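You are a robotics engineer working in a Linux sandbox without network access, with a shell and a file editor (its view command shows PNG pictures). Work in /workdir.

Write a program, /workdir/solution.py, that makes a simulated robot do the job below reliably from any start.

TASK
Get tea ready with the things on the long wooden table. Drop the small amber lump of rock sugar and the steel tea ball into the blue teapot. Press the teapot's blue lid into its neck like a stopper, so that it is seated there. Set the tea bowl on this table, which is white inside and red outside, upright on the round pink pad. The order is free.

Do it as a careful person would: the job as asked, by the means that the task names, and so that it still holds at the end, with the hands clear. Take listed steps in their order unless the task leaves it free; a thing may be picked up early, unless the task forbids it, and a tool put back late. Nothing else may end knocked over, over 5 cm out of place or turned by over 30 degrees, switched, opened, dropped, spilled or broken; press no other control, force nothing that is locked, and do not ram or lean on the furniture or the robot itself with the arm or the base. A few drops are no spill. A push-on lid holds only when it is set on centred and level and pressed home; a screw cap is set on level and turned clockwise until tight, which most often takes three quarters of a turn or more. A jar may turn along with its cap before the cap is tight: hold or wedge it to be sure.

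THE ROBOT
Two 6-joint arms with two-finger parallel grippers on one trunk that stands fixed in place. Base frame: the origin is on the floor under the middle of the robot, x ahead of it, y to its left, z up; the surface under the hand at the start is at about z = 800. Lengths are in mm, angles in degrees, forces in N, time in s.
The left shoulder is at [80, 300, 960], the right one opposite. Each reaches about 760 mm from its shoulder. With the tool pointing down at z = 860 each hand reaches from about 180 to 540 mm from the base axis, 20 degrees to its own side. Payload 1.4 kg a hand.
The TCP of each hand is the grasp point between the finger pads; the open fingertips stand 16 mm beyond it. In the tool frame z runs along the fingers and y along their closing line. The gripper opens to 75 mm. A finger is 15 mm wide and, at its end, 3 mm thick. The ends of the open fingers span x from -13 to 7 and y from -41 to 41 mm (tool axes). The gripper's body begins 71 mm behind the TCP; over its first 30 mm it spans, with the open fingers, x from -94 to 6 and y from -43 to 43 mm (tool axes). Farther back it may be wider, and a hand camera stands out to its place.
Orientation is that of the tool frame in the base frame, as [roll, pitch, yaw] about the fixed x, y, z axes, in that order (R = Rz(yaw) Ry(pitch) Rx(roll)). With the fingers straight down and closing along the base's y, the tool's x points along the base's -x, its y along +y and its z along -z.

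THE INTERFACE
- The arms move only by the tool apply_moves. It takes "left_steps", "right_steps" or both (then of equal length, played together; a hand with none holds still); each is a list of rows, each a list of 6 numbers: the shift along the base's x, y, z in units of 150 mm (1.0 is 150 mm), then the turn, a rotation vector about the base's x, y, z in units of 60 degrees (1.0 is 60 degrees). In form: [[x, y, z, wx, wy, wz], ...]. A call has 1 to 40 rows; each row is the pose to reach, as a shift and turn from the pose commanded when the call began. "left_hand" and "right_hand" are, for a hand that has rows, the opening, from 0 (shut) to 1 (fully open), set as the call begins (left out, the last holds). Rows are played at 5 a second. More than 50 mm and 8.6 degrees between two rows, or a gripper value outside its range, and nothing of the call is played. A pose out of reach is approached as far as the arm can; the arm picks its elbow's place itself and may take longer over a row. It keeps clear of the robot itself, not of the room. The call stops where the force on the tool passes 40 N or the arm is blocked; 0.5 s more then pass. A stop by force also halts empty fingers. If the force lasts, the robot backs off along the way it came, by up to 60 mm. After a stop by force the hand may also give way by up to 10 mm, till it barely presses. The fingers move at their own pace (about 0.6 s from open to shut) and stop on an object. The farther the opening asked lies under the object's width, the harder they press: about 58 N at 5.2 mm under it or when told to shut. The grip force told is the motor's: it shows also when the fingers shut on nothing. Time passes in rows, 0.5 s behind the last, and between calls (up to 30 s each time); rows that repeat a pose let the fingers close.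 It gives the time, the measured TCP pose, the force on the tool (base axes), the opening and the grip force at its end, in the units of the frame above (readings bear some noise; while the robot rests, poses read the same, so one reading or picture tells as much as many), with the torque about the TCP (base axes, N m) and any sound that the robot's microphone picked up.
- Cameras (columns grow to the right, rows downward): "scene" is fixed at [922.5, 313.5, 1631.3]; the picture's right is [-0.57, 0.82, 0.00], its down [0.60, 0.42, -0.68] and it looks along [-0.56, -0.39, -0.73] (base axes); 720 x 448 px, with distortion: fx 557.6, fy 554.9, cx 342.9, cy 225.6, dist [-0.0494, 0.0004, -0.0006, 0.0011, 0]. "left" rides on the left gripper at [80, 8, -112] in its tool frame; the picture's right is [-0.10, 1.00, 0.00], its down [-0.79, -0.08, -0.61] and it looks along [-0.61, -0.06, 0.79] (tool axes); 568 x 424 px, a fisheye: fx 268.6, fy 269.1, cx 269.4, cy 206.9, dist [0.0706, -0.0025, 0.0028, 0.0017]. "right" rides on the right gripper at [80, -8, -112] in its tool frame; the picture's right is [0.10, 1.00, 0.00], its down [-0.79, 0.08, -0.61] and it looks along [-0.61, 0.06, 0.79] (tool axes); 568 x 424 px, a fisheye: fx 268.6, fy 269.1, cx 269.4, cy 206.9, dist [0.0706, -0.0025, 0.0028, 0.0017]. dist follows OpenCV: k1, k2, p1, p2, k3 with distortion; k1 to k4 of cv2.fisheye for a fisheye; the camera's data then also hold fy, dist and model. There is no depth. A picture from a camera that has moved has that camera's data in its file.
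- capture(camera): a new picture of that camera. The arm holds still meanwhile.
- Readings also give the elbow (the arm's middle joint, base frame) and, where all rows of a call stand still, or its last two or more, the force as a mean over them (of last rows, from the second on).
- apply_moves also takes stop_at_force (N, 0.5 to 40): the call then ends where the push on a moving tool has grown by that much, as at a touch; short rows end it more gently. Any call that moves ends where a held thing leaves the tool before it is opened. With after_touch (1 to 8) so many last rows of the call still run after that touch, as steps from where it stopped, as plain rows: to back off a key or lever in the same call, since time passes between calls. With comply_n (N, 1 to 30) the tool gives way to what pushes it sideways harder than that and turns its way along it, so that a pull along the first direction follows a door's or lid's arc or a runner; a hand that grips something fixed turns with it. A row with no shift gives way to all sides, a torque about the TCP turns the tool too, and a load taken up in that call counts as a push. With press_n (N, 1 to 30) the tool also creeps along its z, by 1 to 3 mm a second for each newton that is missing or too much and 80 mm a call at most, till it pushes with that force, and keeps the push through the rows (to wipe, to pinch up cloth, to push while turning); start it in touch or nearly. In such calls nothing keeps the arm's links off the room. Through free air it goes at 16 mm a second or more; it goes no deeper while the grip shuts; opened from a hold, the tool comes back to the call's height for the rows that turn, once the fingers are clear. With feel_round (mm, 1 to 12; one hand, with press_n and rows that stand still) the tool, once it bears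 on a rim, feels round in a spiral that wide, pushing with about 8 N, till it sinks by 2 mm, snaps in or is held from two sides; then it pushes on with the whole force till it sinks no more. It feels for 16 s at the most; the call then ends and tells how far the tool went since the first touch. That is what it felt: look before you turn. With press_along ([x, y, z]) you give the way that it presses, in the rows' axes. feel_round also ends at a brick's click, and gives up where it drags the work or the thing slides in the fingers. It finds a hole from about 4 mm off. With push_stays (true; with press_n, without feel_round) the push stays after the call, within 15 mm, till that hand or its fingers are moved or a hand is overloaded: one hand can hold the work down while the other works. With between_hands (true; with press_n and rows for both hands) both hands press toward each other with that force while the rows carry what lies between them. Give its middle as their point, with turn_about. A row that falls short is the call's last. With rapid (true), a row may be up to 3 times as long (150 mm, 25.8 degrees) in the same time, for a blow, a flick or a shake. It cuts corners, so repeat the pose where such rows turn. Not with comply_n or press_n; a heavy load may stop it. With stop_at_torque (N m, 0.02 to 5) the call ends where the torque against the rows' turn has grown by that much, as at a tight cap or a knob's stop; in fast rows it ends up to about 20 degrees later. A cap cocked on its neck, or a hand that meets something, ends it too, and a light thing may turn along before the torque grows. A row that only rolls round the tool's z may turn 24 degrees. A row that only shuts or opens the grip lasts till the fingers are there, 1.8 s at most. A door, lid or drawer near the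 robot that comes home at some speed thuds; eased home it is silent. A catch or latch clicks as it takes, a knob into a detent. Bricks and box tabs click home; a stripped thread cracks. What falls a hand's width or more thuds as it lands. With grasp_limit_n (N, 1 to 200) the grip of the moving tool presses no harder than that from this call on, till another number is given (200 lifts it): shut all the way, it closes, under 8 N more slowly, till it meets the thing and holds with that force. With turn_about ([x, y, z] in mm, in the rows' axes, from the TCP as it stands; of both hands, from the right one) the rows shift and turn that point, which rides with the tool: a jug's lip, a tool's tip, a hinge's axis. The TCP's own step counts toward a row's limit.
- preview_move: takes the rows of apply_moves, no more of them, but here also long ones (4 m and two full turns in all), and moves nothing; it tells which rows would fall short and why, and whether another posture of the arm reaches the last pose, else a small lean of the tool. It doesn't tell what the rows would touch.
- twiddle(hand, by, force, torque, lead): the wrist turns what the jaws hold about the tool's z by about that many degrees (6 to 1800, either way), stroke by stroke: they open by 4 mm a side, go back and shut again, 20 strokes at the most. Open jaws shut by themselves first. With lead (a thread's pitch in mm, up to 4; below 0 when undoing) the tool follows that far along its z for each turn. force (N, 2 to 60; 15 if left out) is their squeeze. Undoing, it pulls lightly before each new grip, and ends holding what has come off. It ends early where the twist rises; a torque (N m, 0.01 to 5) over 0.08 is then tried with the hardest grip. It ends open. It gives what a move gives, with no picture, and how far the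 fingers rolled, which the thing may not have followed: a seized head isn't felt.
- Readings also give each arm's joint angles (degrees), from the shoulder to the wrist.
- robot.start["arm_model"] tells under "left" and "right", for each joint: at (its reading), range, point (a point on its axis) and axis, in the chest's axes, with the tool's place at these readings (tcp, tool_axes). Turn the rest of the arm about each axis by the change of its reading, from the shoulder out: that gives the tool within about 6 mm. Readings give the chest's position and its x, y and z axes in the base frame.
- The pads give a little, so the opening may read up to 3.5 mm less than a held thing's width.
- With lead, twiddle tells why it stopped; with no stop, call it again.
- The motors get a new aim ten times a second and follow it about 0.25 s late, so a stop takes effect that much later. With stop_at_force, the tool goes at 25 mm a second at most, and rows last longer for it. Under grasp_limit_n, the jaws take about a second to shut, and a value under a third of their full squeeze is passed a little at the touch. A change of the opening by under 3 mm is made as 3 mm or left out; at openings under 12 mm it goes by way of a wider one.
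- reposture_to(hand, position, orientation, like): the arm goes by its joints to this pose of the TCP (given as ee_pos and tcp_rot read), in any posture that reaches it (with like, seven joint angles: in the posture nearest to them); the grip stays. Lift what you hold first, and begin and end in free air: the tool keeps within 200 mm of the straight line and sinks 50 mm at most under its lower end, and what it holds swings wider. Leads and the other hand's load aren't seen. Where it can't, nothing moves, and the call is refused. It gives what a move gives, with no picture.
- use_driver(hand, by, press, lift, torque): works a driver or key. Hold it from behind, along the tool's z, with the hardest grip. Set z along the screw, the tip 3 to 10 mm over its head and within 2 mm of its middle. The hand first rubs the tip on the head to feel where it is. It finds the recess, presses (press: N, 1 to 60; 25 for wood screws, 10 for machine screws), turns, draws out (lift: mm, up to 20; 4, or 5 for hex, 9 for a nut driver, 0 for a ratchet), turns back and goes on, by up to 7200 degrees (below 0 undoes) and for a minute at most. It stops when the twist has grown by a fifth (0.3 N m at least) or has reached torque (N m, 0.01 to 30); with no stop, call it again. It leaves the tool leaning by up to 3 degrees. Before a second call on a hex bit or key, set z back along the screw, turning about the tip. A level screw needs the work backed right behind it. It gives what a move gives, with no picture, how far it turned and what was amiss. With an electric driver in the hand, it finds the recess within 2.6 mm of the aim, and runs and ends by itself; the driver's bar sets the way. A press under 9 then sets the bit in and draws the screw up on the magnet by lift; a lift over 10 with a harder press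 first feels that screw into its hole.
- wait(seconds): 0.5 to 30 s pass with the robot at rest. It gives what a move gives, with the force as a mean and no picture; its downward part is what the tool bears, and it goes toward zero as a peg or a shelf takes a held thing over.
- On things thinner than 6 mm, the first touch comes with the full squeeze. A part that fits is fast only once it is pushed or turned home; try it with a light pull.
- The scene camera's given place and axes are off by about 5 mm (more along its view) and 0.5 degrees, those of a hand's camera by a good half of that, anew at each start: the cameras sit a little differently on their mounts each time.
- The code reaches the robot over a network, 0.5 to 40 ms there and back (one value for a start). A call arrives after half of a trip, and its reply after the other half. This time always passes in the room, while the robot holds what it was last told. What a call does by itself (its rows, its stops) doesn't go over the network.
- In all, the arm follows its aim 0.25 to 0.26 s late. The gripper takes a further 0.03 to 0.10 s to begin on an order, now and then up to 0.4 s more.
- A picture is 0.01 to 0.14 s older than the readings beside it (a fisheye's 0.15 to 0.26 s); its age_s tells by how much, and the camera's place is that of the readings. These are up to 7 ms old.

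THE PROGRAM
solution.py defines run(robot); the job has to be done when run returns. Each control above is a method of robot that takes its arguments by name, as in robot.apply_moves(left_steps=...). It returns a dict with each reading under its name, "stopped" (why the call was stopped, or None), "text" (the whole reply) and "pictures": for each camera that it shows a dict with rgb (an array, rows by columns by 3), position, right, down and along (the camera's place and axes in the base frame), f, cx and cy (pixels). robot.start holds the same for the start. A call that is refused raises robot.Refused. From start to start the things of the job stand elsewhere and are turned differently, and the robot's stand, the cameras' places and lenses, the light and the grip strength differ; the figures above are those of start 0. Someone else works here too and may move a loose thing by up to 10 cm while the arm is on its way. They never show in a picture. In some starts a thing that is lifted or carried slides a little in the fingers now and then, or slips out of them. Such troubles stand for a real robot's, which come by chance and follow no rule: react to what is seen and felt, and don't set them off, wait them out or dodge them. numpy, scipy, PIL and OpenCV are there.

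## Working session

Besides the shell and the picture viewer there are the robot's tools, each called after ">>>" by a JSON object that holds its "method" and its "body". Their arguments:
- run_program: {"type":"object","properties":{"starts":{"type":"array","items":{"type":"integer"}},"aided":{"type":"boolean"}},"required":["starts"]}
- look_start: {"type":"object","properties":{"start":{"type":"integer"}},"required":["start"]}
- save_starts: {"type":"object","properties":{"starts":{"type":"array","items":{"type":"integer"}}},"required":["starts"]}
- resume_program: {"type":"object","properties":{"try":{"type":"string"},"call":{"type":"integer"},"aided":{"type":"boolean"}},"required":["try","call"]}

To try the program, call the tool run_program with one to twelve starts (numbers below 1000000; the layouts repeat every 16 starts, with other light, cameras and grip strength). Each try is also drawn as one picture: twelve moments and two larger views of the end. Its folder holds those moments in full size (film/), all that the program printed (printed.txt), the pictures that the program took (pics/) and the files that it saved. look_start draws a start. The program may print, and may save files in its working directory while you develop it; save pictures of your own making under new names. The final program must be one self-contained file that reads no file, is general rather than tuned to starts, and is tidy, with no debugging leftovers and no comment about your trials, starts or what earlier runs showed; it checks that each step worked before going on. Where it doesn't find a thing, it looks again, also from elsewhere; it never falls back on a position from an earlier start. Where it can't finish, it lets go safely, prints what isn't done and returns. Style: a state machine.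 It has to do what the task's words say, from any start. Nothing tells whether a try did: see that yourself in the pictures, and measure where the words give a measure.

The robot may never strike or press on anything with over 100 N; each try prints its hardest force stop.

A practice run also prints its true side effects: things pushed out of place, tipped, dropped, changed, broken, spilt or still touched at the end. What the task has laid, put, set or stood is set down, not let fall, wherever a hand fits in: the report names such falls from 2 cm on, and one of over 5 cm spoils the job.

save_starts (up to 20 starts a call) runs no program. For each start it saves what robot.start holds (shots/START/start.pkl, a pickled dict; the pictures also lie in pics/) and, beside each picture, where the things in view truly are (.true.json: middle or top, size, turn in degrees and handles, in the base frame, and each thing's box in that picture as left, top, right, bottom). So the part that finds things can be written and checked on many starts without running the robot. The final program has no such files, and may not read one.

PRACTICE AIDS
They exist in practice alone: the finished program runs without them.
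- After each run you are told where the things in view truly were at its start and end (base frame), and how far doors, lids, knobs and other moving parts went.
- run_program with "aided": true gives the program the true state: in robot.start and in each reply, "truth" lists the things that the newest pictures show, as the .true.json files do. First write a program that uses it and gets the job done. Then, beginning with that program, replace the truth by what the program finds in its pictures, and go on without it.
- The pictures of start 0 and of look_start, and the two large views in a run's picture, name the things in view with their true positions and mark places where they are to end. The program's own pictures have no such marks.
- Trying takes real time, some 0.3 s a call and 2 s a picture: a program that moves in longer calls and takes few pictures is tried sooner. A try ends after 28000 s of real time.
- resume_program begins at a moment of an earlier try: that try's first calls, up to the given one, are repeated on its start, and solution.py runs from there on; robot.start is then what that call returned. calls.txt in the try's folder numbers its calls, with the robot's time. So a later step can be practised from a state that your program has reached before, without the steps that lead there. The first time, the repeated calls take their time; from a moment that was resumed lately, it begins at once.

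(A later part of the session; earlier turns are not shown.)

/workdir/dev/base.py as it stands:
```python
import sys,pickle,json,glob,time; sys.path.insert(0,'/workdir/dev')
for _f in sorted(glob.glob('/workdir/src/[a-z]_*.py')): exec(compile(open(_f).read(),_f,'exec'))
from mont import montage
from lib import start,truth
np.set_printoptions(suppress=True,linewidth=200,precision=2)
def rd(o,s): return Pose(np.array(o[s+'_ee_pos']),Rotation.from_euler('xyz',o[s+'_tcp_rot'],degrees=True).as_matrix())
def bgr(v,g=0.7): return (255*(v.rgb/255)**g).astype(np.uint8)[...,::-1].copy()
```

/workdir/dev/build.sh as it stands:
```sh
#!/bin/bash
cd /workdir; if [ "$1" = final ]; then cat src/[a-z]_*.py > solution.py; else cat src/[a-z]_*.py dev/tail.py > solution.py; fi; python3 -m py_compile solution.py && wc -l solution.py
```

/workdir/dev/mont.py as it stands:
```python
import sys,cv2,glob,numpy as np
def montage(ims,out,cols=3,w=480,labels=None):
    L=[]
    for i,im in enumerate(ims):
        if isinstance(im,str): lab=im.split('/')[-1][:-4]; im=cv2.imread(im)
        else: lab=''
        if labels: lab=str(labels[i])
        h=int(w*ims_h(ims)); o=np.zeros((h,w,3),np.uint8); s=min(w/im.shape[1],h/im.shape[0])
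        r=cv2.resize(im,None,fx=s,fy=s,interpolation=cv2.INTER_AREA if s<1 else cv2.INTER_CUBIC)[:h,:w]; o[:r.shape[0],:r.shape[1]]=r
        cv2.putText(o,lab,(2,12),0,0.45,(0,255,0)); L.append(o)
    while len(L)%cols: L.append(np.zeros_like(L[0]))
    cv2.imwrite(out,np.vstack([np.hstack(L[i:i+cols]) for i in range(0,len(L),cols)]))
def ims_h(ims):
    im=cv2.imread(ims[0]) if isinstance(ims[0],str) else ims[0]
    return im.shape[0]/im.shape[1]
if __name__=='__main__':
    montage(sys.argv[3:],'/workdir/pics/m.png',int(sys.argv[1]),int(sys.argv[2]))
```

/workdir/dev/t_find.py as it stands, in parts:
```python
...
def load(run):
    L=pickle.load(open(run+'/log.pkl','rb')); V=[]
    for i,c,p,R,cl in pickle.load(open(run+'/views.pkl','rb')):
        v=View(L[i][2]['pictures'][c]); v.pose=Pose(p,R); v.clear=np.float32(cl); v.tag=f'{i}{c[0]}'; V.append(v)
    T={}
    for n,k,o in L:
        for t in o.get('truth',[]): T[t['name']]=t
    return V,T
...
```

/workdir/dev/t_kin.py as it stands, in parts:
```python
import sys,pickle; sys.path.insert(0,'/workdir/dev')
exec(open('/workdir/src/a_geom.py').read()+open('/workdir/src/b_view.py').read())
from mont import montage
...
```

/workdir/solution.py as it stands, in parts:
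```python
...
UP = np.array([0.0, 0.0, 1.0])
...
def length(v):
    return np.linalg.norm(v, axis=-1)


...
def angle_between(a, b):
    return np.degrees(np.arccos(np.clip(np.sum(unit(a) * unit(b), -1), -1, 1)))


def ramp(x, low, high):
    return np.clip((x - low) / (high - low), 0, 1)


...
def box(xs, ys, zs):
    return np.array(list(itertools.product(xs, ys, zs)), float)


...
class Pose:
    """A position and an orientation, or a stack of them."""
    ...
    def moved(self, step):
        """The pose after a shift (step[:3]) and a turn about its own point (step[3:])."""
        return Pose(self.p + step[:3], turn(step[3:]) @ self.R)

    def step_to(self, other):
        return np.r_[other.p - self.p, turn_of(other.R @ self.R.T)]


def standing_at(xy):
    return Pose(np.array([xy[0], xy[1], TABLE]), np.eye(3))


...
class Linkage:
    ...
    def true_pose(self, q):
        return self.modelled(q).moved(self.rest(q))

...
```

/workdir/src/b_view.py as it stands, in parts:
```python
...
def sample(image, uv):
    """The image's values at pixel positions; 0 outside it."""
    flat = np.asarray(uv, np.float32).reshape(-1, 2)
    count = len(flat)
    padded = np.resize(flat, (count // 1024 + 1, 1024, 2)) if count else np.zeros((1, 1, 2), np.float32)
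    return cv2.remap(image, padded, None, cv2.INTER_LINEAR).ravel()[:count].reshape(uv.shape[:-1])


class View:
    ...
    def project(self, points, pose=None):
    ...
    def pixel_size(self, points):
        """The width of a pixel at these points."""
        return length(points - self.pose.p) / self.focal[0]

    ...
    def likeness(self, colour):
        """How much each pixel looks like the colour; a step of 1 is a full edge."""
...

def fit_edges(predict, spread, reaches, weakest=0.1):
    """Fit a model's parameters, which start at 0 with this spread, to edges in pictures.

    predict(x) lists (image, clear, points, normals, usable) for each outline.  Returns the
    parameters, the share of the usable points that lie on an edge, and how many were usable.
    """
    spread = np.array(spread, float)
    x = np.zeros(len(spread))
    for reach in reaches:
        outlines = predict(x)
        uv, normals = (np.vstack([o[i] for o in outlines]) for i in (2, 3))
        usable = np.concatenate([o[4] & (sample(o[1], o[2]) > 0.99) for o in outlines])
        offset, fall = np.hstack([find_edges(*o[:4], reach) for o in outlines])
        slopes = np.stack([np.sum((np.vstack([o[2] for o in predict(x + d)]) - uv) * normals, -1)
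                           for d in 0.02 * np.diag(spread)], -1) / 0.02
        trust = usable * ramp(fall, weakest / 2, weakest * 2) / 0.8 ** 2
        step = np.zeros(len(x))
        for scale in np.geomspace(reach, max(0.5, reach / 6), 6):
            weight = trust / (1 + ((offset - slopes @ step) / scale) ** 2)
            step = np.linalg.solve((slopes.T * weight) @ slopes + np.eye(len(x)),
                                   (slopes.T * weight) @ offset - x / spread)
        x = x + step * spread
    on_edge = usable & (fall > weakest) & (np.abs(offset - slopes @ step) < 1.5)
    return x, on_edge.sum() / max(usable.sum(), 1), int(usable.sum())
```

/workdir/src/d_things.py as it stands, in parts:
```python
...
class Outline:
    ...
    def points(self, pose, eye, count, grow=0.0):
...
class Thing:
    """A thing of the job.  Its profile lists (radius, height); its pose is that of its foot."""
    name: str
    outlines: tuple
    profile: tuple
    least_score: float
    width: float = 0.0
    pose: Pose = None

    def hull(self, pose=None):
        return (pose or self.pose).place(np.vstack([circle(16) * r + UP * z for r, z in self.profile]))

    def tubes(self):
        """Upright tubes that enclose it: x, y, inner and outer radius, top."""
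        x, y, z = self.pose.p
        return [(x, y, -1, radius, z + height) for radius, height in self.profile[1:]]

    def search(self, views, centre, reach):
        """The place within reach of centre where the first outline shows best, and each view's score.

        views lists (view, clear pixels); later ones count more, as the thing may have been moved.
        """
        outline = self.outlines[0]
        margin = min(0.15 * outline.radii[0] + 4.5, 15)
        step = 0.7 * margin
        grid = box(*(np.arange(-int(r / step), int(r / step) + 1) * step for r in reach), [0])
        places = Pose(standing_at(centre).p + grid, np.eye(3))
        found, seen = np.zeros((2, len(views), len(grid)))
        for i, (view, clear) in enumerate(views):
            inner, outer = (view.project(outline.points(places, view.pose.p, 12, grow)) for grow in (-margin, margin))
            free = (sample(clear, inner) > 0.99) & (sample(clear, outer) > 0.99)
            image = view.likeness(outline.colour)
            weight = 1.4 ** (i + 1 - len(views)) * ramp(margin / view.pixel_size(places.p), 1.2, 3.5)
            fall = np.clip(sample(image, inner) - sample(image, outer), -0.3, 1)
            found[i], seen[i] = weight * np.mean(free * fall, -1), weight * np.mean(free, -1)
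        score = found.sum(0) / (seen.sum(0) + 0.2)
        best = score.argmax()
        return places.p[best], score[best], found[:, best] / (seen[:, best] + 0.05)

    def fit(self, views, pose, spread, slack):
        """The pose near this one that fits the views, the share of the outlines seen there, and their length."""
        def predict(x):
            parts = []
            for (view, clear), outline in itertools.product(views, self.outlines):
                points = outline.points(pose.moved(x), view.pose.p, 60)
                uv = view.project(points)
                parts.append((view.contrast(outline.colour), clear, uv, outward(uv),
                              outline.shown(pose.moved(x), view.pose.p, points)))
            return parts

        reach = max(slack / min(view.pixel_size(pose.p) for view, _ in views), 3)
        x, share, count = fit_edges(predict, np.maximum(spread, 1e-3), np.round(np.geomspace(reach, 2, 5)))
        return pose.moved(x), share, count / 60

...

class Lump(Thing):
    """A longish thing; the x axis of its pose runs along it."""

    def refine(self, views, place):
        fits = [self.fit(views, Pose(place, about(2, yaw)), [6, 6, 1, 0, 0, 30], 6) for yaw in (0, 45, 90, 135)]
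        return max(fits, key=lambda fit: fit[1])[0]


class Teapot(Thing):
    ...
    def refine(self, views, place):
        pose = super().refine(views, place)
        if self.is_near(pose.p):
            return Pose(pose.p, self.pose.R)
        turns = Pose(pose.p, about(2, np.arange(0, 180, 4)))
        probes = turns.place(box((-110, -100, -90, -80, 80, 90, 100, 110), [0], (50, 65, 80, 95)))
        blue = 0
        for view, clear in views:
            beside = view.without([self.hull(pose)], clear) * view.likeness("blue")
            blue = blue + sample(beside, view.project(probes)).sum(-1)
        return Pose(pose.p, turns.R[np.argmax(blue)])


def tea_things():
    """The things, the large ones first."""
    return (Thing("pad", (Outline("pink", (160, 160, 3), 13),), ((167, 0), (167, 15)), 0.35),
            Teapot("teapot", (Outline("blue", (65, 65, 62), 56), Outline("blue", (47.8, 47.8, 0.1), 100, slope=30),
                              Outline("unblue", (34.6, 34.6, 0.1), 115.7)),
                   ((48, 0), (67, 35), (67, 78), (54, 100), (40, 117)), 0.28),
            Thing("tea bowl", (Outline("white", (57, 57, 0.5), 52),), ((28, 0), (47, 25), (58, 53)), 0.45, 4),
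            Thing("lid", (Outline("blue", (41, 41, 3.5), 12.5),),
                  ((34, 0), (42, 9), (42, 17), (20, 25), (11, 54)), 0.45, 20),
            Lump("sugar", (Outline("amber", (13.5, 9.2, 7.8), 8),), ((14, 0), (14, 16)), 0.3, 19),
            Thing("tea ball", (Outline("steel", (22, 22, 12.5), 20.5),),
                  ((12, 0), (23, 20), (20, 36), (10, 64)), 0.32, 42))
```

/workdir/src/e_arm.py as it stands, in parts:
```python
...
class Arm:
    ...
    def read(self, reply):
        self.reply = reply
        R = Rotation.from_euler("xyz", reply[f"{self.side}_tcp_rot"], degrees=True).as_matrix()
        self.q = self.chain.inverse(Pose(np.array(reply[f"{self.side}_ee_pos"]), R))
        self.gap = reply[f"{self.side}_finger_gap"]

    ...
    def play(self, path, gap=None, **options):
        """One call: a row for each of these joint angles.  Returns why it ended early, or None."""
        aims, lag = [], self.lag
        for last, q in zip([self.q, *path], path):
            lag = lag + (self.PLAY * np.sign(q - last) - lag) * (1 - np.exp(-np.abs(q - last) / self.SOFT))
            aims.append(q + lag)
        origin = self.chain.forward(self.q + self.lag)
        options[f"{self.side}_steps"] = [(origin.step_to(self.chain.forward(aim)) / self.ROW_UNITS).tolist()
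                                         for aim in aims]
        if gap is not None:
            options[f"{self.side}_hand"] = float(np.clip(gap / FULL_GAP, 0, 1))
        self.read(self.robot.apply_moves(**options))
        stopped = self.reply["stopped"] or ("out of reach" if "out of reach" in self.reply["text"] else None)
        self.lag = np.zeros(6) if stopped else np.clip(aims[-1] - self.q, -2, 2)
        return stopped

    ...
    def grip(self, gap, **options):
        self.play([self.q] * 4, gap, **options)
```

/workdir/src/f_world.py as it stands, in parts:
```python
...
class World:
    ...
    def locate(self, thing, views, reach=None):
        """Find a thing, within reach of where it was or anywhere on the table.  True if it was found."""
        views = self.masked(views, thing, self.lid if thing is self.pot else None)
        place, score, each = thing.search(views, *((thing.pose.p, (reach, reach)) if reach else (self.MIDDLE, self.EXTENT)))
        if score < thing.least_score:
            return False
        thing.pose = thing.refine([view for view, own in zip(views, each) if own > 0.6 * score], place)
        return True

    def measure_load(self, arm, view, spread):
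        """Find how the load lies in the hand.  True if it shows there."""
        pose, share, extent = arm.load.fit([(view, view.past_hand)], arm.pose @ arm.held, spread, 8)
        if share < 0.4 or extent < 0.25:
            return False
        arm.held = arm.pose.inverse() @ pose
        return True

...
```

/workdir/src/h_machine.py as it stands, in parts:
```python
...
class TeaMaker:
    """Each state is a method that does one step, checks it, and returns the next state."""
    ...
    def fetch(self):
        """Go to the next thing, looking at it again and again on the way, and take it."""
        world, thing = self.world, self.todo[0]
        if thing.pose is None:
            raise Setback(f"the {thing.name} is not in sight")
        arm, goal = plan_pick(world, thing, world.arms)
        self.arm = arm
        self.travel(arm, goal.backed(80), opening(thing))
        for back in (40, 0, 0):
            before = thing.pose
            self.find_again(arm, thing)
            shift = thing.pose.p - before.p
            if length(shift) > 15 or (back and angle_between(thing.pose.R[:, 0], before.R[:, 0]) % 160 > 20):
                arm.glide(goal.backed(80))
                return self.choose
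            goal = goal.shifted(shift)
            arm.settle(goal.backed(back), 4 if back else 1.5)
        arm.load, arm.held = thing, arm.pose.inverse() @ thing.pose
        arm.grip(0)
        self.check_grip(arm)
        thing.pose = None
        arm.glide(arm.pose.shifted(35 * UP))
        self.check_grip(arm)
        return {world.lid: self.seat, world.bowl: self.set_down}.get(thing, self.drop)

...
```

View /workdir/start0/pics/000_scene.png

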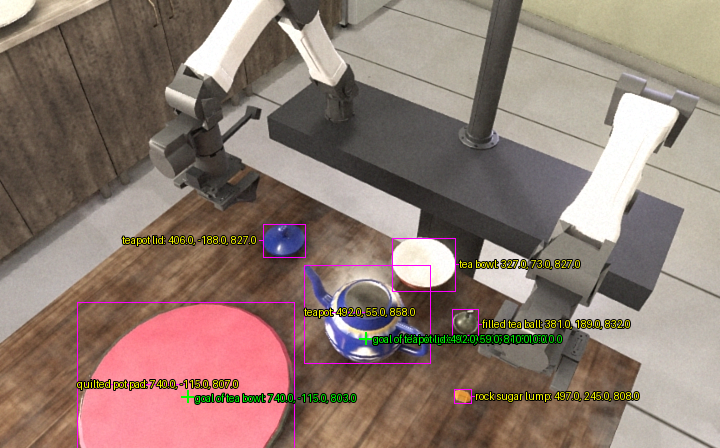

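```bash
cd /workdir && cut -c1-170 runs/013_start3/printed.txt | tail -32; ls runs/013_start3/pics | tail -16; cd dev; rm -f ../pics/m.png; P=../runs/013_start3/pics; python3 mont.py 3 560 $P/029_left.png $P/031_left.png $P/079_left.png $P/082_left.png $P/087_left.png $P/092_left.png
```

```text
   #57 locate teapot True 0.62 [443.4  45.2 800.4] [ 40.7 -60.4   0.4] fit 0.51 1.33
#57 STATE drop ['tea ball']
   #59 look 1483 [-0.   1.1  0.   0.1 -0.2  0.4]
   #59 locate teapot True 0.56 [401.2 104.6 800.1] [-42.2  59.4  -0.2] fit 0.06 1.43
#59 STATE drop ['tea ball']
   #61 look 1605 [ 0.1 -1.2  0.1 -0.1  0.  -0.3]
   #61 locate teapot True 0.65 [440.1  44.4 800.1] [ 38.9 -60.2  -0. ] fit 0.22 1.42
#61 STATE drop ['tea ball']
   #63 look 1268 [ 0.5  0.9 -0.7  0.1 -0.   0.4]
   #63 locate teapot True 0.54 [443.4  45.1 800.2] [3.2 0.7 0.1] fit 0.55 2.23
   #65 settled [ 0.8 -0.7  0.1 -0.3 -0.1  0.2]
   #66 look 578 [-0.5 -0.7  0.7  0.  -0.1 -0.2]
   #66 locate teapot True 0.69 [482.6   6.7 800.5] [ 39.2 -38.4   0.4] fit 0.30 0.62
   #67 grip left 52 -> 52.4 0.0 [438.9  46.  924.3] lean 20
   #70 look 1341 [ 0.2 -0.2 -1.6  0.1  0.1 -0.2]
#70 STATE choose ['sugar']
#71 STATE fetch ['sugar']
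   #73 look 290 [ 1.6  1.8 -0.8 -0.2  0.3  0.3]
   #73 locate sugar True 0.76 [584.6 216.7 799.9] [-0.1  3.2  0.1] fit 0.22 1.00
   #75 settled [-0.4  0.5  0.8  0.1  0.1 -0. ]
   #76 look 218 [-0.4 -1.9 -0.7 -0.1  0.1 -0.3]
   #76 locate sugar True 0.80 [584.1 217.  800.2] [-0.5  0.4  0.3] fit 0.25 1.00
   #77 settled [-0.6 -0.6 -0.9  0.   0.1  0.3]
   #78 look 253 [-0.2 -0.   0.6  0.  -0.1 -0. ]
   #78 locate sugar True 0.79 [583.8 217.1 800.5] [-0.2  0.1  0.3] fit 0.27 1.00
   #78 settled [-0.8 -0.6 -1.1 -0.   0.1  0.3]
   #79 grip left 0 -> 9.7 49.7 [581.7 214.  818. ] lean 16
Setback: the sugar is not in the hand
#79 STATE recover ['sugar']
Not done: the sugar is not in its place.
Not done: the lid is not in its place.
Not done: the tea bowl is not in its place.
074_left.json
074_left.png
076_left.json
076_left.png
079_left.json
079_left.png
082_left.json
082_left.png
087_left.json
087_left.png
092_left.json
092_left.png
095_left.json
095_left.png
097_left.json
097_left.png
```

View /workdir/pics/m.png

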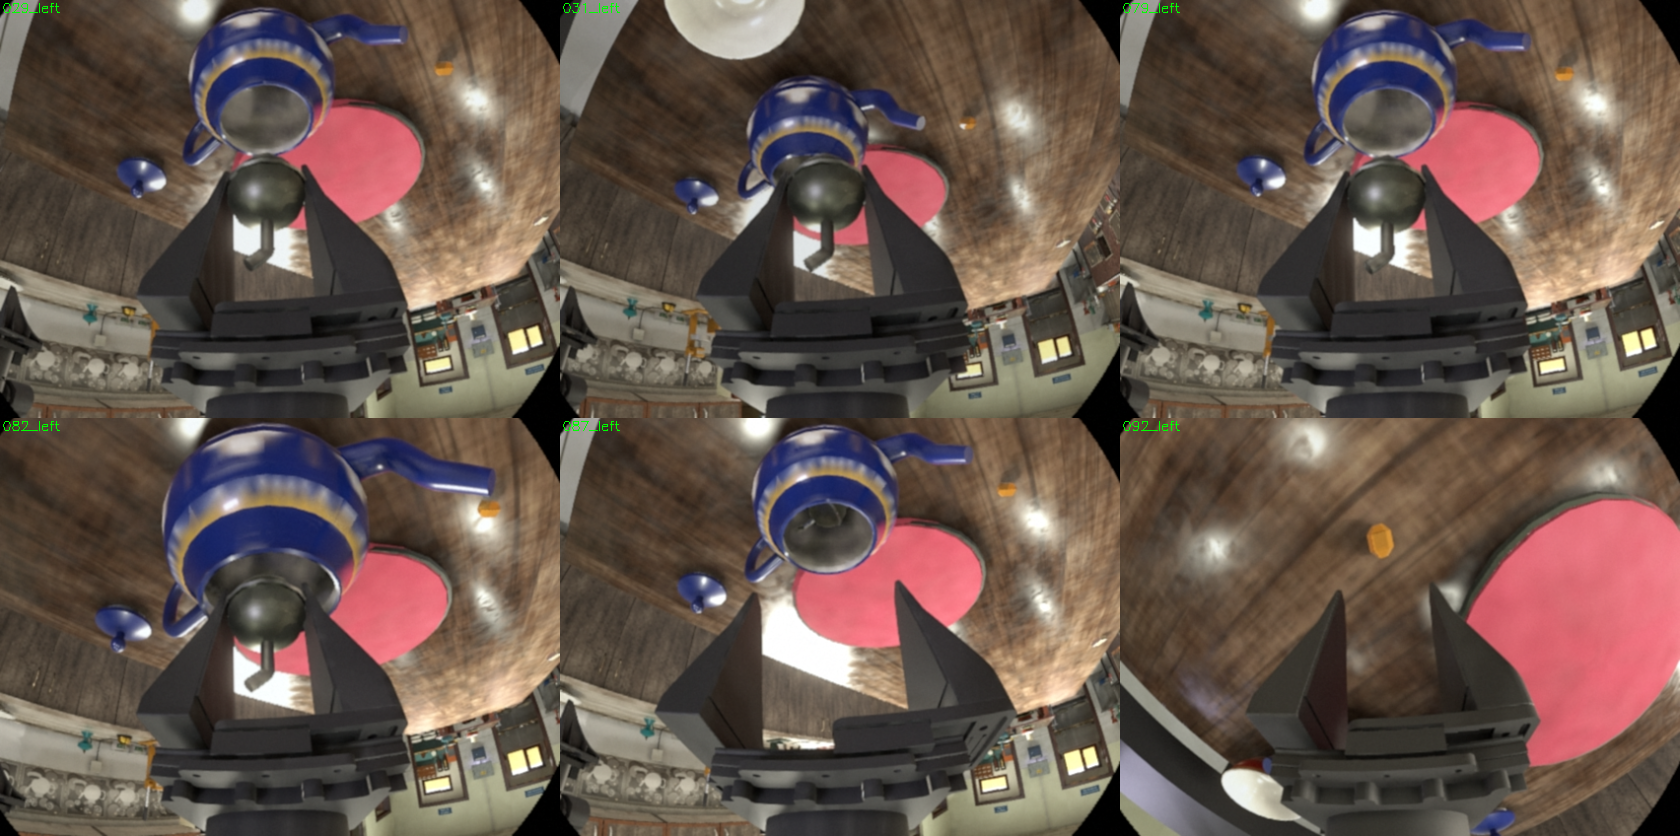

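```bash
cd /workdir && head -30 runs/013_start3/calls.txt | cut -c1-150; cat runs/013_start3/pics/029_left.json | head -c 700; ls -la runs/012_start*/ | head -12; cat dev/prep.py dev/t_find.py
```

```text
1 1.8 s apply_moves
2 3.8 s apply_moves
3 3.8 s capture
4 5.8 s apply_moves
5 5.8 s capture
6 9.4 s apply_moves
7 11.2 s apply_moves
8 13.1 s apply_moves
9 13.1 s capture
10 14.9 s apply_moves
11 14.9 s capture
12 18.6 s apply_moves
13 18.6 s capture
14 28.4 s apply_moves
15 28.4 s capture
16 30.8 s apply_moves
17 30.8 s capture
18 33.1 s apply_moves
19 33.1 s capture
20 35.2 s apply_moves
21 37.2 s apply_moves
22 43.4 s apply_moves
23 43.4 s capture
24 47.0 s apply_moves
25 47.0 s capture
26 50.6 s apply_moves
27 50.6 s capture
28 54.2 s apply_moves
29 54.3 s capture
30 57.7 s apply_moves
{"position": [333.0, 123.8, 1080.3], "right": [0.6382, 0.7696, 0.0204], "down": [0.3882, -0.3446, 0.8547], "along": [0.6647, -0.5376, -0.5187], "f": 268.6, "cx": 269.4, "cy": 206.9, "fy": 269.1, "dist": [0.0706, -0.0025, 0.0028, 0.0017], "model": "fisheye", "age_s": 0.225}runs/012_start14/:
total 9008
drwxr-xr-x  4 agent agent    4096 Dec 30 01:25 .
drwxr-xr-x 36 agent agent    4096 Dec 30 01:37 ..
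-rw-r--r--  1 agent agent     251 Jan  1  1970 calls.txt
drwxr-xr-x  2 agent agent    4096 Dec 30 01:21 film
-rw-r--r--  1 agent agent 1082898 Jan  1  1970 film.png
-rw-r--r--  1 agent agent 6309798 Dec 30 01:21 log.pkl
drwxr-xr-x  2 agent agent    4096 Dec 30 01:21 pics
-rw-r--r--  1 agent agent       0 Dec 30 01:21 printed.txt
-rw-r--r--  1 agent agent   33068 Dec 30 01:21 solution.py
-rw-r--r--  1 agent agent 1769249 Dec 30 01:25 views.pkl
# registers the survey logs; caches view poses and masks
exec(open('/workdir/dev/base.py').read())
class Fake:
    def __init__(s,st): s.start=st
for run in sorted(glob.glob('/workdir/runs/01[12]_*')):
    L=pickle.load(open(run+'/log.pkl','rb')); st=L[0][2]; arms={s:Arm(Fake(st),s) for s in SIDES}
    items=[(0,s,View(st['pictures'][s]),arms[s].q) for s in SIDES]; t0=time.time()
    for i,(n,k,o) in enumerate(L):
        if n=='apply_moves':
            for a in arms.values(): a.read(o)
        if n=='capture': c=k['camera']; items.append((i,c,View(o['pictures'][c]),arms[c].q if c!='scene' else None))
    sc=items[-1][2]; sc.clear=sc.without(arms['left'].bodies()+arms['right'].bodies()); info=[]
    for s,a in arms.items():
        m0=a.linkage.mount; vs=[v for i,c,v,q in items if c==s]; a.linkage.mount=fit_mount(vs,m0,75); info.append(np.abs([a.linkage.mount.step_to(fit_mount([v],m0,75))[:3] for v in vs]).max().round(1))
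    at=Atlas(sc,[arms[s].linkage for s in SIDES]); ns=[]
    for i,c,v,q in sorted(items[:-1],key=lambda it:(it[1],it[0]==0)):
        v.pose=arms[c].linkage.mount; v.clear=v.without(hand_parts(75)[:4]); ns.append(int(at.add(v,arms[c].linkage,q)))
    print(run[-11:],ns,[float(x) for x in info],sc.given.step_to(sc.pose).round(1),'%.1fs'%(time.time()-t0),flush=True)
    pickle.dump([(i,c,v.pose.p,v.pose.R,v.clear>0) for i,c,v,q in items],open(run+'/views.pkl','wb'))
exec(open('/workdir/dev/base.py').read())
NAMES=['quilted pot pad','teapot','tea bowl','teapot lid','rock sugar lump','filled tea ball']
def load(run):
    L=pickle.load(open(run+'/log.pkl','rb')); V=[]
    for i,c,p,R,cl in pickle.load(open(run+'/views.pkl','rb')):
        v=View(L[i][2]['pictures'][c]); v.pose=Pose(p,R); v.clear=np.float32(cl); v.tag=f'{i}{c[0]}'; V.append(v)
    T={}
    for n,k,o in L:
        for t in o.get('truth',[]): T[t['name']]=t
    return V,T
if __name__=='__main__':
  for run in sorted(glob.glob('/workdir/runs/01[12]_*')):
    V,T=load(run); V=V[2:]; things=tea_things(); line=run[-7:]; t0=time.time()
    for th,n in zip(things,NAMES):
        others=[t.hull() for t in things[1:] if t.pose is not None]
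        M=[(v,v.without(others)) for v in V]
        p,sc,each=th.search(M,(570,0),(325,560)); c=np.array(T[n]['centre'])
        g,s=th.dbg; false=s[length(g[:,:2]-c[:2])>max(30,th.outlines[0].radii[0]*.7)].max()
        A=[m for m,e in zip(M,each) if e>0.6*sc]
        best=max((th.fit(A,Pose(p,about(2,y)),[6,6,1e-3,1e-3,1e-3,30 if n[0]=='r' else 1e-3],min(0.2*th.outlines[0].radii[0]+2,13)) for y in ((0,60,120) if n[0]=='r' else (0,))),key=lambda r:r[1])
        th.pose=best[0]; e=(th.pose.p-c)[:2]
        line+=' | %.2f/%.2f %d %3.0f %3.0f %.2f'%(sc,false,len(A),*e,best[1])
        if n[0]=='r': line+=' %4.0f'%((turn_of(th.pose.R)[2]-T[n]['yaw']+90)%180-90)
    print(line,'%.1fs'%(time.time()-t0),flush=True)
```

```bash
cd /workdir
python3 - <<'EOF'
import re
p='/workdir/src/d_things.py'; s=open(p).read()
old=s[s.index("    def search(self, views, centre, reach):"):s.index("    def fit(self, views, pose, spread, slack):")]
new='''    def search(self, views, centre, reach):
        """Places within reach of centre where the first outline shows: (place, score, each view's score).

        views lists (view, clear pixels); later ones count more, as the thing may have been moved.
        """
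        outline = self.outlines[0]
        margin = min(0.15 * outline.radii[0] + 4.5, 15)
        step = 0.7 * margin
        grid = box(*(np.arange(-int(r / step), int(r / step) + 1) * step for r in reach), [0])
        places = Pose(standing_at(centre).p + grid, np.eye(3))
        found, seen = np.zeros((2, len(views), len(grid)))
        for i, (view, clear) in enumerate(views):
            inner, outer = (view.project(outline.points(places, view.pose.p, 12, grow)) for grow in (-margin, margin))
            free = (sample(clear, inner) > 0.99) & (sample(clear, outer) > 0.99)
            image = view.likeness(outline.colour)
            weight = 1.4 ** (i + 1 - len(views)) * ramp(margin / view.pixel_size(places.p), 1.2, 3.5)
            fall = np.clip(sample(image, inner) - sample(image, outer), -0.3, 1)
            found[i], seen[i] = weight * np.mean(free * fall, -1), weight * np.mean(free, -1)
        score = found.sum(0) / (seen.sum(0) + 0.2)
        peaks, rest = [], score.copy()
        best = np.argmax(score + self.is_near(places.p))
        for _ in range(4):
            if score[best] >= max(self.least_score, 0.6 * score.max()):
                peaks.append((places.p[best], score[best], found[:, best] / (seen[:, best] + 0.05)))
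            rest[length(grid - grid[best]) < 2.5 * margin] = -1
            best = rest.argmax()
        return peaks

'''
s=s.replace(old,new)
old=s[s.index("        reach = max(slack / min("):s.index("class Lump")]
new='''        pixel = min(view.pixel_size(pose.p) for view, _ in views)
        reaches = np.round(np.geomspace(max(slack / pixel, 3), max(1.5 / pixel, 2), 5))
        x, share, count = fit_edges(predict, np.maximum(spread, 1e-3), reaches, max(1.2 / pixel, 1.5))
        return pose.moved(x), share, count / 60

    def is_near(self, place):
        return self.pose is not None and length((place - self.pose.p)[..., :2]) < 12

    def refine(self, views, place):
        """Like fit, for the thing standing near this place."""
        if self.is_near(place):
            return self.fit(views, standing_at(self.pose.p), [3, 3, 1, 0, 0, 0], 7)
        return self.fit(views, standing_at(place), [6, 6, 1, 0, 0, 0], 10)


'''
s=s.replace(old,new)
s=s.replace("        return max(fits, key=lambda fit: fit[1])[0]\n","        return max(fits, key=lambda fit: fit[1])\n")
s=s.replace('''        pose = super().refine(views, place)
        if self.is_near(pose.p):
            return Pose(pose.p, self.pose.R)
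''','''        pose, *quality = super().refine(views, place)
        if self.is_near(pose.p):
            return Pose(pose.p, self.pose.R), *quality
''')
s=s.replace("        return Pose(pose.p, turns.R[np.argmax(blue)])\n","        return Pose(pose.p, turns.R[np.argmax(blue)]), *quality\n")
s=s.replace('''    width: float = 0.0
    pose: Pose = None
''','''    width: float = 0.0
    squeeze: float = 0.0
    pose: Pose = None
''')
s=s.replace("(58, 53)), 0.45, 4)","(58, 53)), 0.45, 4, 35)").replace("(11, 54)), 0.45, 20)","(11, 54)), 0.45, 20, 60)").replace("(14, 16)), 0.3, 19)","(14, 16)), 0.3, 19, 7)").replace("(10, 64)), 0.32, 42)","(10, 64)), 0.32, 42, 20)")
open(p,'w').write(s)

p='/workdir/src/b_view.py'; s=open(p).read()
s=s.replace("def fit_edges(predict, spread, reaches, weakest=0.1):","def fit_edges(predict, spread, reaches, tolerance=1.5, weakest=0.1):").replace("(np.abs(offset - slopes @ step) < 1.5)","(np.abs(offset - slopes @ step) < tolerance)")
open(p,'w').write(s)

p='/workdir/src/f_world.py'; s=open(p).read()
old=s[s.index("        place, score, each = thing.search("):s.index("    def measure_load")]
new='''        area = (thing.pose.p, (reach, reach)) if reach else (self.MIDDLE, self.EXTENT)
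        options = []
        for place, score, each in thing.search(views, *area):
            pose, share, extent = thing.refine([view for view, own in zip(views, each) if own > 0.6 * score], place)
            if share > 0.28:
                options.append((score * share * min(extent, 1) * (1.3 if thing.is_near(pose.p) else 1), pose))
        if options:
            thing.pose = max(options, key=lambda option: option[0])[1]
        return bool(options)

'''
s=s.replace(old,new)
open(p,'w').write(s)

p='/workdir/src/h_machine.py'; s=open(p).read()
s=s.replace("        arm.grip(0)\n","        arm.grip(0, grasp_limit_n=thing.squeeze)\n")
open(p,'w').write(s)
p='/workdir/src/e_arm.py'; s=open(p).read()
s=s.replace("self.play([self.q] * 4, gap, **options)","self.play([self.q] * (4 if gap else 9), gap, **options)")
s=s.replace("        self.lag = np.zeros(6) if stopped else np.clip(aims[-1] - self.q, -2, 2)","        self.lag = np.zeros(6) if stopped or \"press_n\" in options else np.clip(aims[-1] - self.q, -2, 2)")
open(p,'w').write(s)
EOF
cat > dev/tail.py <<'EOF'

# ---- dev only ----
import pickle as _pk, traceback as _tb, time as _time
np.set_printoptions(suppress=True,linewidth=200,precision=1)
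def _strip(o):
    o=dict(o)
    if 'pictures' in o: o['pictures']={c:{k:v for k,v in p.items() if k!='rgb'} for c,p in o['pictures'].items()}
    return o
class Rec:
    def __init__(s,robot):
        s.r=robot; s.log=[('start',{},_strip(robot.start))]; s.start=robot.start; s.Refused=robot.Refused
    def __getattr__(s,n):
        f=getattr(s.r,n)
        def g(**k):
            o=f(**k); s.log.append((n,k,_strip(o)))
            extra=[l[:260] for l in o.get('text','').split('\n') if l.strip() and not l.startswith(('left_','right_','time','chest'))]
            if n!='capture' and (o.get('stopped') or extra): print('  #%d'%(len(s.log)-1),'!!',o.get('stopped'),extra)
            return o
        return g
_R=[None]
def _n(): return '#%d'%(len(_R[0].log)-1)
def _wrap(cls,name,post=None,pre=None):
    if not hasattr(cls,name): return
    f=getattr(cls,name)
    def g(self,*a,**k):
        c=pre(self,*a,**k) if pre else None
        r=f(self,*a,**k)
        if post: post(self,r,c,*a,**k)
        return r
    g.__name__=name; setattr(cls,name,g)
for _s in ('survey','choose','fetch','drop','seat','set_down','recover','inspect','search','finish','give_up','press','relay','upright','reseat','put_back','confirm'):
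    _wrap(TeaMaker,_s,pre=lambda self,*a,_s=_s,**k: print(_n(),'STATE',_s,[t.name for t in self.todo[:1]]))
_last={'c':[]}
_wrap(Thing,'search',post=lambda self,r,c,*a,**k: _last.update(peaks=r,c=[]))
_wrap(Thing,'fit',post=lambda self,r,c,*a,**k: _last.update(fit=r[1:]))
for _c in (Lump,Thing): _wrap(_c,'refine',post=lambda self,r,c,*a,**k: _last['c'].append(r))
def _loc(self,r,c,t,views,*a,**k):
    print('  ',_n(),'locate',t.name,len(views),r,t.pose.p if r else '',(t.pose.p-c.p) if r and c is not None else '',
          ' '.join('(%.2f %.2f %.1f%s)'%(p[1],f[1],f[2],'' if r and length(f[0].p-t.pose.p)<5 else ' @%d,%d'%tuple(f[0].p[:2])) for p,f in zip(_last['peaks'],_last['c'])))
_wrap(World,'locate',pre=lambda self,t,*a,**k: t.pose,post=_loc)
_wrap(World,'measure_load',pre=lambda self,arm,*a,**k: arm.held,post=lambda self,r,c,arm,*a,**k: print('  ',_n(),'load',r,c.step_to(arm.held),'at',(arm.pose@arm.held).p,'tilt %.1f'%angle_between((arm.pose@arm.held).R[:,2],UP),'fit %.2f %.2f'%_last['fit']))
_wrap(Atlas,'add',pre=lambda self,v,l,q: l.true_pose(q)@l.mount,post=lambda self,r,c,v,l,q: print('  ',_n(),'look',r,c.step_to(v.pose)) if r<60 or length(c.step_to(v.pose)[:3])>3 else None)
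_wrap(Arm,'grip',post=lambda self,r,c,g,**k: print('  ',_n(),'grip',self.side,g,'->',self.gap,self.reply[self.side+'_finger_force'],self.pose.p,'lean %.0f'%angle_between(self.pose.R[:,2],-UP)))
_wrap(Arm,'settle',post=lambda self,r,c,g,*a,**k: print('  ',_n(),'settled',self.pose.step_to(g)) if length(self.pose.step_to(g)[:3])>2 else None)
_wrap(Arm,'play',pre=lambda self,*a,**k:self.pose,post=lambda self,r,c,*a,**k: print('  ',_n(),'play',{x:y for x,y in k.items()},c.step_to(self.pose),'F',self.reply[self.side+'_ft_force'],'gap',self.gap,'load at',(self.pose@self.held).p if self.load else '') if set(k)&{'press_n','stop_at_force'} else None)
def run(robot):
    _R[0]=Rec(robot); _R.append(TeaMaker(_R[0]))
    try: _R[-1].run()
    finally:
        print('END calls',len(_R[0].log),'cpu %.0f'%_time.process_time())
        if not getattr(robot,'replay',0): _pk.dump(_R[0].log,open('log.pkl','wb'))
EOF
cat > dev/replay.py <<'EOF'
# replays a logged run offline with the present src (or the run's own solution.py with own=True)
import sys,os,glob,pickle,cv2,numpy as np
class Stop(BaseException): pass
def load_log(run):
    L=pickle.load(open(run+'/log.pkl','rb')); pics=[f for f in sorted(glob.glob(run+'/pics/*.png'),key=lambda f:int(os.path.basename(f).split('_')[0])) if not os.path.basename(f).startswith('000')]
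    for c,p in L[0][2]['pictures'].items(): p['file']=f'{run}/pics/000_{c}.png'
    it=iter(pics)
    for n,k,o in L[1:]:
        for c,p in o.get('pictures',{}).items(): p['file']=next(it)
    return L
def with_rgb(o):
    o=dict(o); o['pictures']={c:dict(p,rgb=cv2.imread(p['file'])[...,::-1].copy()) for c,p in o.get('pictures',{}).items()}; return o
class Replay:
    replay=1
    class Refused(Exception): pass
    def __init__(s,run,until=None): s.L=load_log(run); s.i=0; s.start=with_rgb(s.L[0][2]); s.until=until or len(s.L)-1
    def __getattr__(s,n):
        def g(**k):
            if s.i>=s.until: raise Stop()
            s.i+=1
            if s.L[s.i][0]!=n or s.L[s.i][1].get('camera')!=k.get('camera'): print('DIVERGED at',s.i,n,s.L[s.i][0]); raise Stop()
            return with_rgb(s.L[s.i][2])
        return g
def replay(run,until=None,own=False,quiet=False,patch=None):
    G={'__name__':'sol'}
    files=[run+'/solution.py'] if own else sorted(glob.glob('/workdir/src/[a-z]_*.py'))+['/workdir/dev/tail.py']
    for f in files: exec(compile(open(f).read(),f,'exec'),G)
    if quiet: G['print']=lambda *a,**k:None
    if patch: patch(G)
    try: G['run'](Replay(run,until))
    except Stop: pass
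    return G,G['_R'][-1]
if __name__=='__main__':
    replay(sys.argv[1],int(sys.argv[2]) if len(sys.argv)>2 else None)
EOF
dev/build.sh
```

```text
1281 solution.py
```

>>> {"method": "run_program", "body": {"starts": [3], "aided": true}}

```text
start 3: the program ran to its end; ended at 131 s after 72 calls; force stops 0; side effects: brew pot lid was not pressed home; picture: runs/014_start3/film.png
truly, at the start (base frame, mm): rock sugar lump middle [587.0, 213.0, 808.0], turned 61.0 degrees; teapot middle [446.0, 46.0, 858.0], turned 89.0 degrees; filled tea ball middle [477.0, 294.0, 832.0], turned -102.0 degrees; teapot lid middle [451.0, -220.0, 827.0], turned -122.0 degrees; tea bowl middle [290.0, 90.0, 827.0], turned 90.0 degrees; quilted pot pad middle [690.0, -15.0, 807.0]
truly, at the end (base frame, mm): teapot middle [446.0, 45.0, 858.0], turned 89.0 degrees; filled tea ball middle [481.0, 25.0, 833.0], turned 176.0 degrees; teapot lid middle [452.0, -224.0, 827.0], turned -121.0 degrees; tea bowl middle [290.0, 90.0, 827.0], turned 90.0 degrees; quilted pot pad middle [690.0, -15.0, 807.0]
 800.1] [-0.4  0.8 -0.7] (0.44 0.53 2.2) (0.58 0.06 1.4 @400,103) (0.47 0.18 1.9 @479,17) (0.39 0.06 2.2 @455,121)
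  #52 !! None ["left joints allow a turn about the tool's z of: [120.0, -120.0]"]
  #53 !! None ["left joints allow a turn about the tool's z of: [120.0, -120.0]"]
   #54 locate teapot 1 True [441.9  44.8 800.7] [-0.6  0.4  0.6] (0.56 0.48 2.0) (0.53 0.14 1.1 @482,5) (0.53 0.11 1.4 @404,99) (0.47 0.06 0.8 @373,120)
  #55 !! None ["left joints allow a turn about the tool's z of: [120.0, -120.0]"]
   #55 grip left 29 -> 29.1 0.1 [439.7  45.4 918. ] lean 19
  #56 !! None ["left joints allow a turn about the tool's z of: [120.0, -120.0]"]
  #57 !! None ["left joints allow a turn about the tool's z of: [120.0, -120.0]"]
#58 STATE choose ['lid']
  #59 !! None ["left joints allow a turn about the tool's z of: [120.0, -120.0]"]
#59 STATE fetch ['lid']
  #60 !! None ["right joints allow a turn about the tool's z of: [120.0, -120.0]"]
   #61 locate lid 1 True [ 446.7 -218.2  800.7] [-2.6  2.8 -0.3] (0.83 0.65 1.0)
  #62 !! None ["right joints allow a turn about the tool's z of: [120.0, -120.0]"]
   #63 locate lid 1 True [ 446.6 -218.4  800.8] [-0.1 -0.2  0.1] (0.83 0.57 1.0)
  #64 !! None ["right joints allow a turn about the tool's z of: [120.0, -120.0]"]
  #65 !! None ["right joints allow a turn about the tool's z of: [120.0, -120.0]"]
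  #66 !! None ["right joints allow a turn about the tool's z of: [120.0, -120.0]"]
  #67 !! None ["right joints allow a turn about the tool's z of: [120.0, -120.0]"]
  #68 !! None ["right joints allow a turn about the tool's z of: [120.0, -120.0]"]
   #69 locate lid 1 True [ 446.7 -218.6  800.7] [ 0.2 -0.1 -0.1] (0.72 0.57 0.9)
  #70 !! None ["right joints allow a turn about the tool's z of: [120.0, -120.0]"]
   #70 grip right 0 -> 20.9 49.8 [ 444.  -218.9  845.5] lean 28
  #71 !! None ["right joints allow a turn about the tool's z of: [120.0, -120.0]"]
#71 STATE seat ['lid']
  #72 !! stopped in row 8 (right hand): the held thing left the tool; the commanded pose is now the measured one ["right joints allow a turn about the tool's z of: [120.0, -120.0]", 'stopped in row 8 (right hand): the held thing left the tool; the commanded pose is now the measured one']
Setback: the right arm stopped: stopped in row 8 (right hand): the held thing left the tool; the commanded pose is now the measured one
#72 STATE recover ['lid']
Not done: the lid is not in its place.
Not done: the tea bowl is not in its place.
END calls 73 cpu 20
```

```bash
cd /workdir && sed -i "s/'time','chest'))\]/'time','chest')) and 'joints allow' not in l and not l.startswith('stopped in row')]/" dev/tail.py && grep -v "joints allow" runs/014_start3/printed.txt | cut -c1-200 | sed -n 1,50p; ls runs/014_start3 runs/014_start3/film; python3 - <<'EOF'
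import sys; sys.path.insert(0,'dev')
from replay import *
L=load_log('runs/014_start3')
print(L[72][2]['text']); print(L[72][2].keys()); print(L[71][2]['right_finger_gap'])
import numpy as np; print(np.round(np.array(L[72][1]['right_steps'])*[150,150,150,60,60,60]))
EOF
```

```text
#0 STATE survey ['tea ball']
   #13 look 251 [-2.2 -0.1  2.4  0.1  0.1 -0.3]
   #13 locate pad 5 True [684.7 -15.5 798.9]  (0.81 0.59 3.0)
   #13 locate teapot 5 True [443.4  41.1 800.2]  (0.53 0.59 7.4) (0.33 0.10 10.1 @456,66)
   #13 locate tea bowl 5 True [287.2  89.2 800.1]  (0.89 0.94 3.0)
   #13 locate lid 5 True [ 449.3 -221.   801.1]  (0.87 0.79 4.3)
   #13 locate sugar 5 True [584.4 212.9 799.6]  (0.81 0.83 3.0)
   #13 locate tea ball 5 True [475.2 295.1 799.6]  (0.53 0.55 3.6)
#13 STATE choose ['tea ball']
#13 STATE fetch ['tea ball']
   #15 locate tea ball 1 True [475.5 294.1 799.3] [ 0.3 -1.  -0.3] (0.61 0.62 1.0)
   #17 locate tea ball 1 True [475.7 294.  799.5] [ 0.2 -0.1  0.3] (0.61 0.58 1.0)
   #19 locate tea ball 1 True [476.4 295.4 797.5] [ 0.8  1.4 -2. ] (0.57 0.48 1.0)
   #21 grip left 0 -> 38.8 19.7 [473.1 295.  819.3] lean 8
#22 STATE drop ['tea ball']
   #24 look 455 [ 1.7  2.1 -1.6  0.8 -0.1 -0.1]
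   #24 locate teapot 1 True [443.3  43.  800.1] [-0.1  1.9 -0.2] (0.44 0.55 2.3) (0.60 0.07 1.4 @402,102) (0.56 0.24 1.8 @478,15) (0.38 0.11 2.2 @456,119)
   #29 locate teapot 1 True [442.9  43.7 800.7] [-0.4  0.7  0.7] (0.58 0.49 1.7) (0.66 0.19 0.6 @484,3) (0.54 0.07 1.5 @407,98) (0.47 0.06 0.8 @373,125)
   #30 grip left 52 -> 51.7 0.0 [439.5  43.9 923.3] lean 20
#33 STATE choose ['sugar']
#34 STATE fetch ['sugar']
   #36 locate sugar 1 True [584.2 215.2 800.2] [-0.2  2.3  0.7] (0.74 0.75 1.0)
   #37 settled [ 1.2  0.3  3.4 -0.2 -0.4  0. ]
   #38 locate sugar 1 True [583.5 215.5 800.5] [-0.7  0.3  0.2] (0.79 0.70 1.0)
   #44 locate sugar 1 True [583.2 216.4 801.6] [-0.3  0.8  1.1] (0.79 0.82 1.0)
   #48 grip left 0 -> 17.1 7.0 [580.8 213.7 821.7] lean 8
#49 STATE drop ['sugar']
   #51 locate teapot 1 True [442.5  44.5 800.1] [-0.4  0.8 -0.7] (0.44 0.53 2.2) (0.58 0.06 1.4 @400,103) (0.47 0.18 1.9 @479,17) (0.39 0.06 2.2 @455,121)
   #54 locate teapot 1 True [441.9  44.8 800.7] [-0.6  0.4  0.6] (0.56 0.48 2.0) (0.53 0.14 1.1 @482,5) (0.53 0.11 1.4 @404,99) (0.47 0.06 0.8 @373,120)
   #55 grip left 29 -> 29.1 0.1 [439.7  45.4 918. ] lean 19
#58 STATE choose ['lid']
#59 STATE fetch ['lid']
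   #61 locate lid 1 True [ 446.7 -218.2  800.7] [-2.6  2.8 -0.3] (0.83 0.65 1.0)
   #63 locate lid 1 True [ 446.6 -218.4  800.8] [-0.1 -0.2  0.1] (0.83 0.57 1.0)
   #69 locate lid 1 True [ 446.7 -218.6  800.7] [ 0.2 -0.1 -0.1] (0.72 0.57 0.9)
   #70 grip right 0 -> 20.9 49.8 [ 444.  -218.9  845.5] lean 28
#71 STATE seat ['lid']
Setback: the right arm stopped: stopped in row 8 (right hand): the held thing left the tool; the commanded pose is now the measured one
#72 STATE recover ['lid']
Not done: the lid is not in its place.
Not done: the tea bowl is not in its place.
END calls 73 cpu 20
runs/014_start3:
calls.txt
film
film.png
pics
printed.txt
solution.py

runs/014_start3/film:
00_0s.png
01_11s.png
02_18s.png
03_33s.png
04_44s.png
05_56s.png
06_62s.png
07_76s.png
08_86s.png
09_103s.png
10_118s.png
11_131s.pngTraceback (most recent call last):
  File "<stdin>", line 3, in <module>
  File "/workdir/dev/replay.py", line 5, in load_log
    L=pickle.load(open(run+'/log.pkl','rb')); pics=[f for f in sorted(glob.glob(run+'/pics/*.png'),key=lambda f:int(os.path.basename(f).split('_')[0])) if not os.path.basename(f).startswith('000')]
                  ~~~~^^^^^^^^^^^^^^^^^^^^^
FileNotFoundError: [Errno 2] No such file or directory: 'runs/014_start3/log.pkl'
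```

View /workdir/runs/014_start3/film.png

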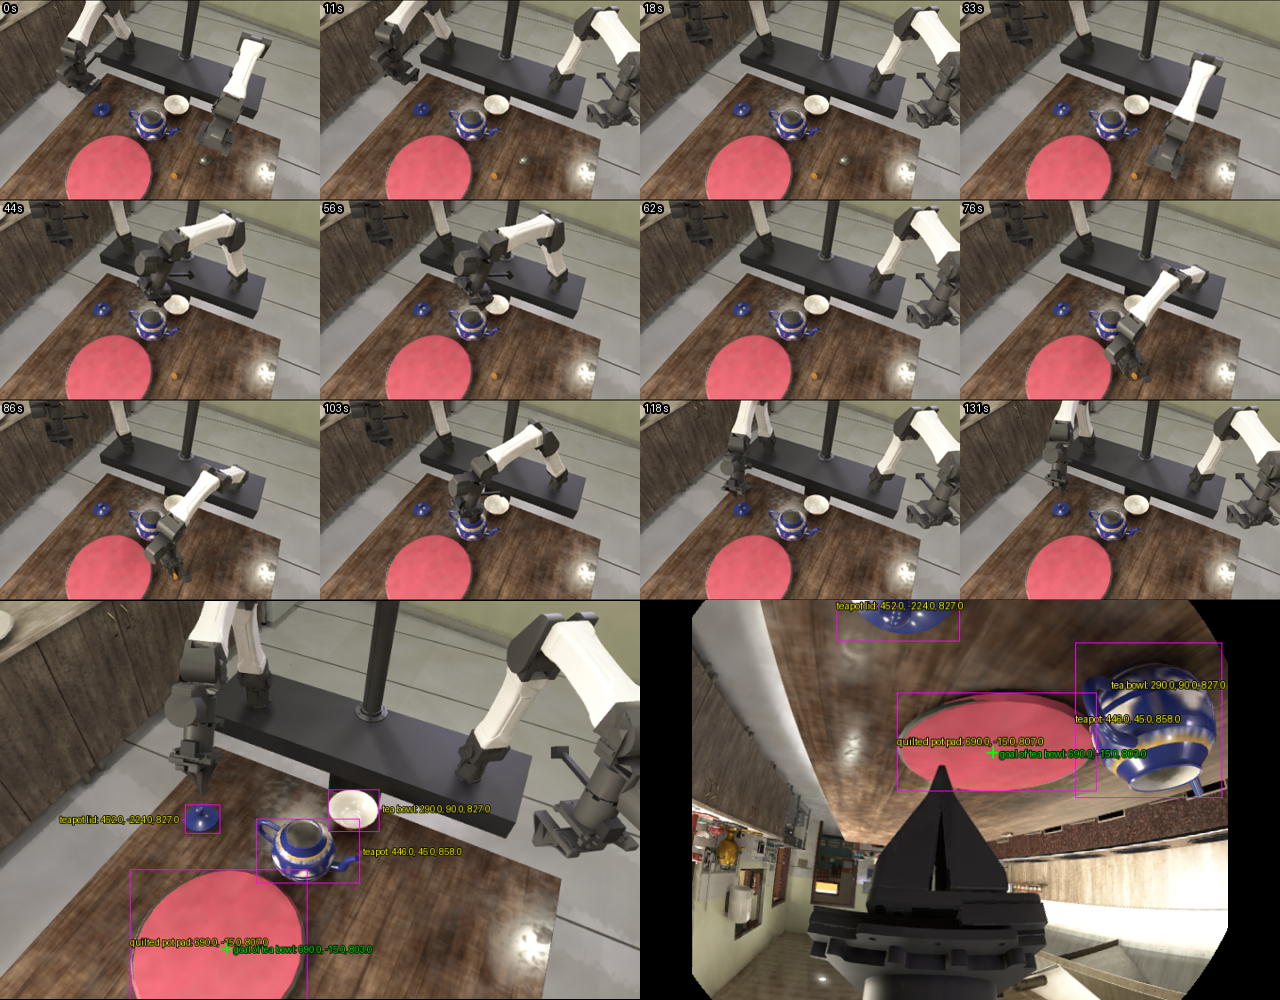

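```bash
cd /workdir && sed -i "s/if not getattr(robot,'replay',0)/if type(robot).__name__!='Replay'/" dev/tail.py; ls runs/014_start3/pics | tail -8; tail -14 runs/014_start3/calls.txt; cd dev; rm -f ../pics/m.png; P=../runs/014_start3/pics; python3 mont.py 3 560 $(ls $P/*left.png | tail -6 | head -1) $(ls $P/*left.png | tail -4 | head -1) $(ls $P/*left.png | tail -1) $(ls $P/*right.png | tail -3)
```

```text
074_left.json
074_left.png
078_right.json
078_right.png
080_right.json
080_right.png
087_right.json
087_right.png
59 112.1 s apply_moves
60 115.8 s apply_moves
61 115.8 s capture
62 118.0 s apply_moves
63 118.1 s capture
64 120.3 s apply_moves
65 121.2 s apply_moves
66 122.2 s apply_moves
67 123.1 s apply_moves
68 124.1 s apply_moves
69 124.1 s capture
70 127.1 s apply_moves
71 128.7 s apply_moves
72 131.4 s apply_moves
```

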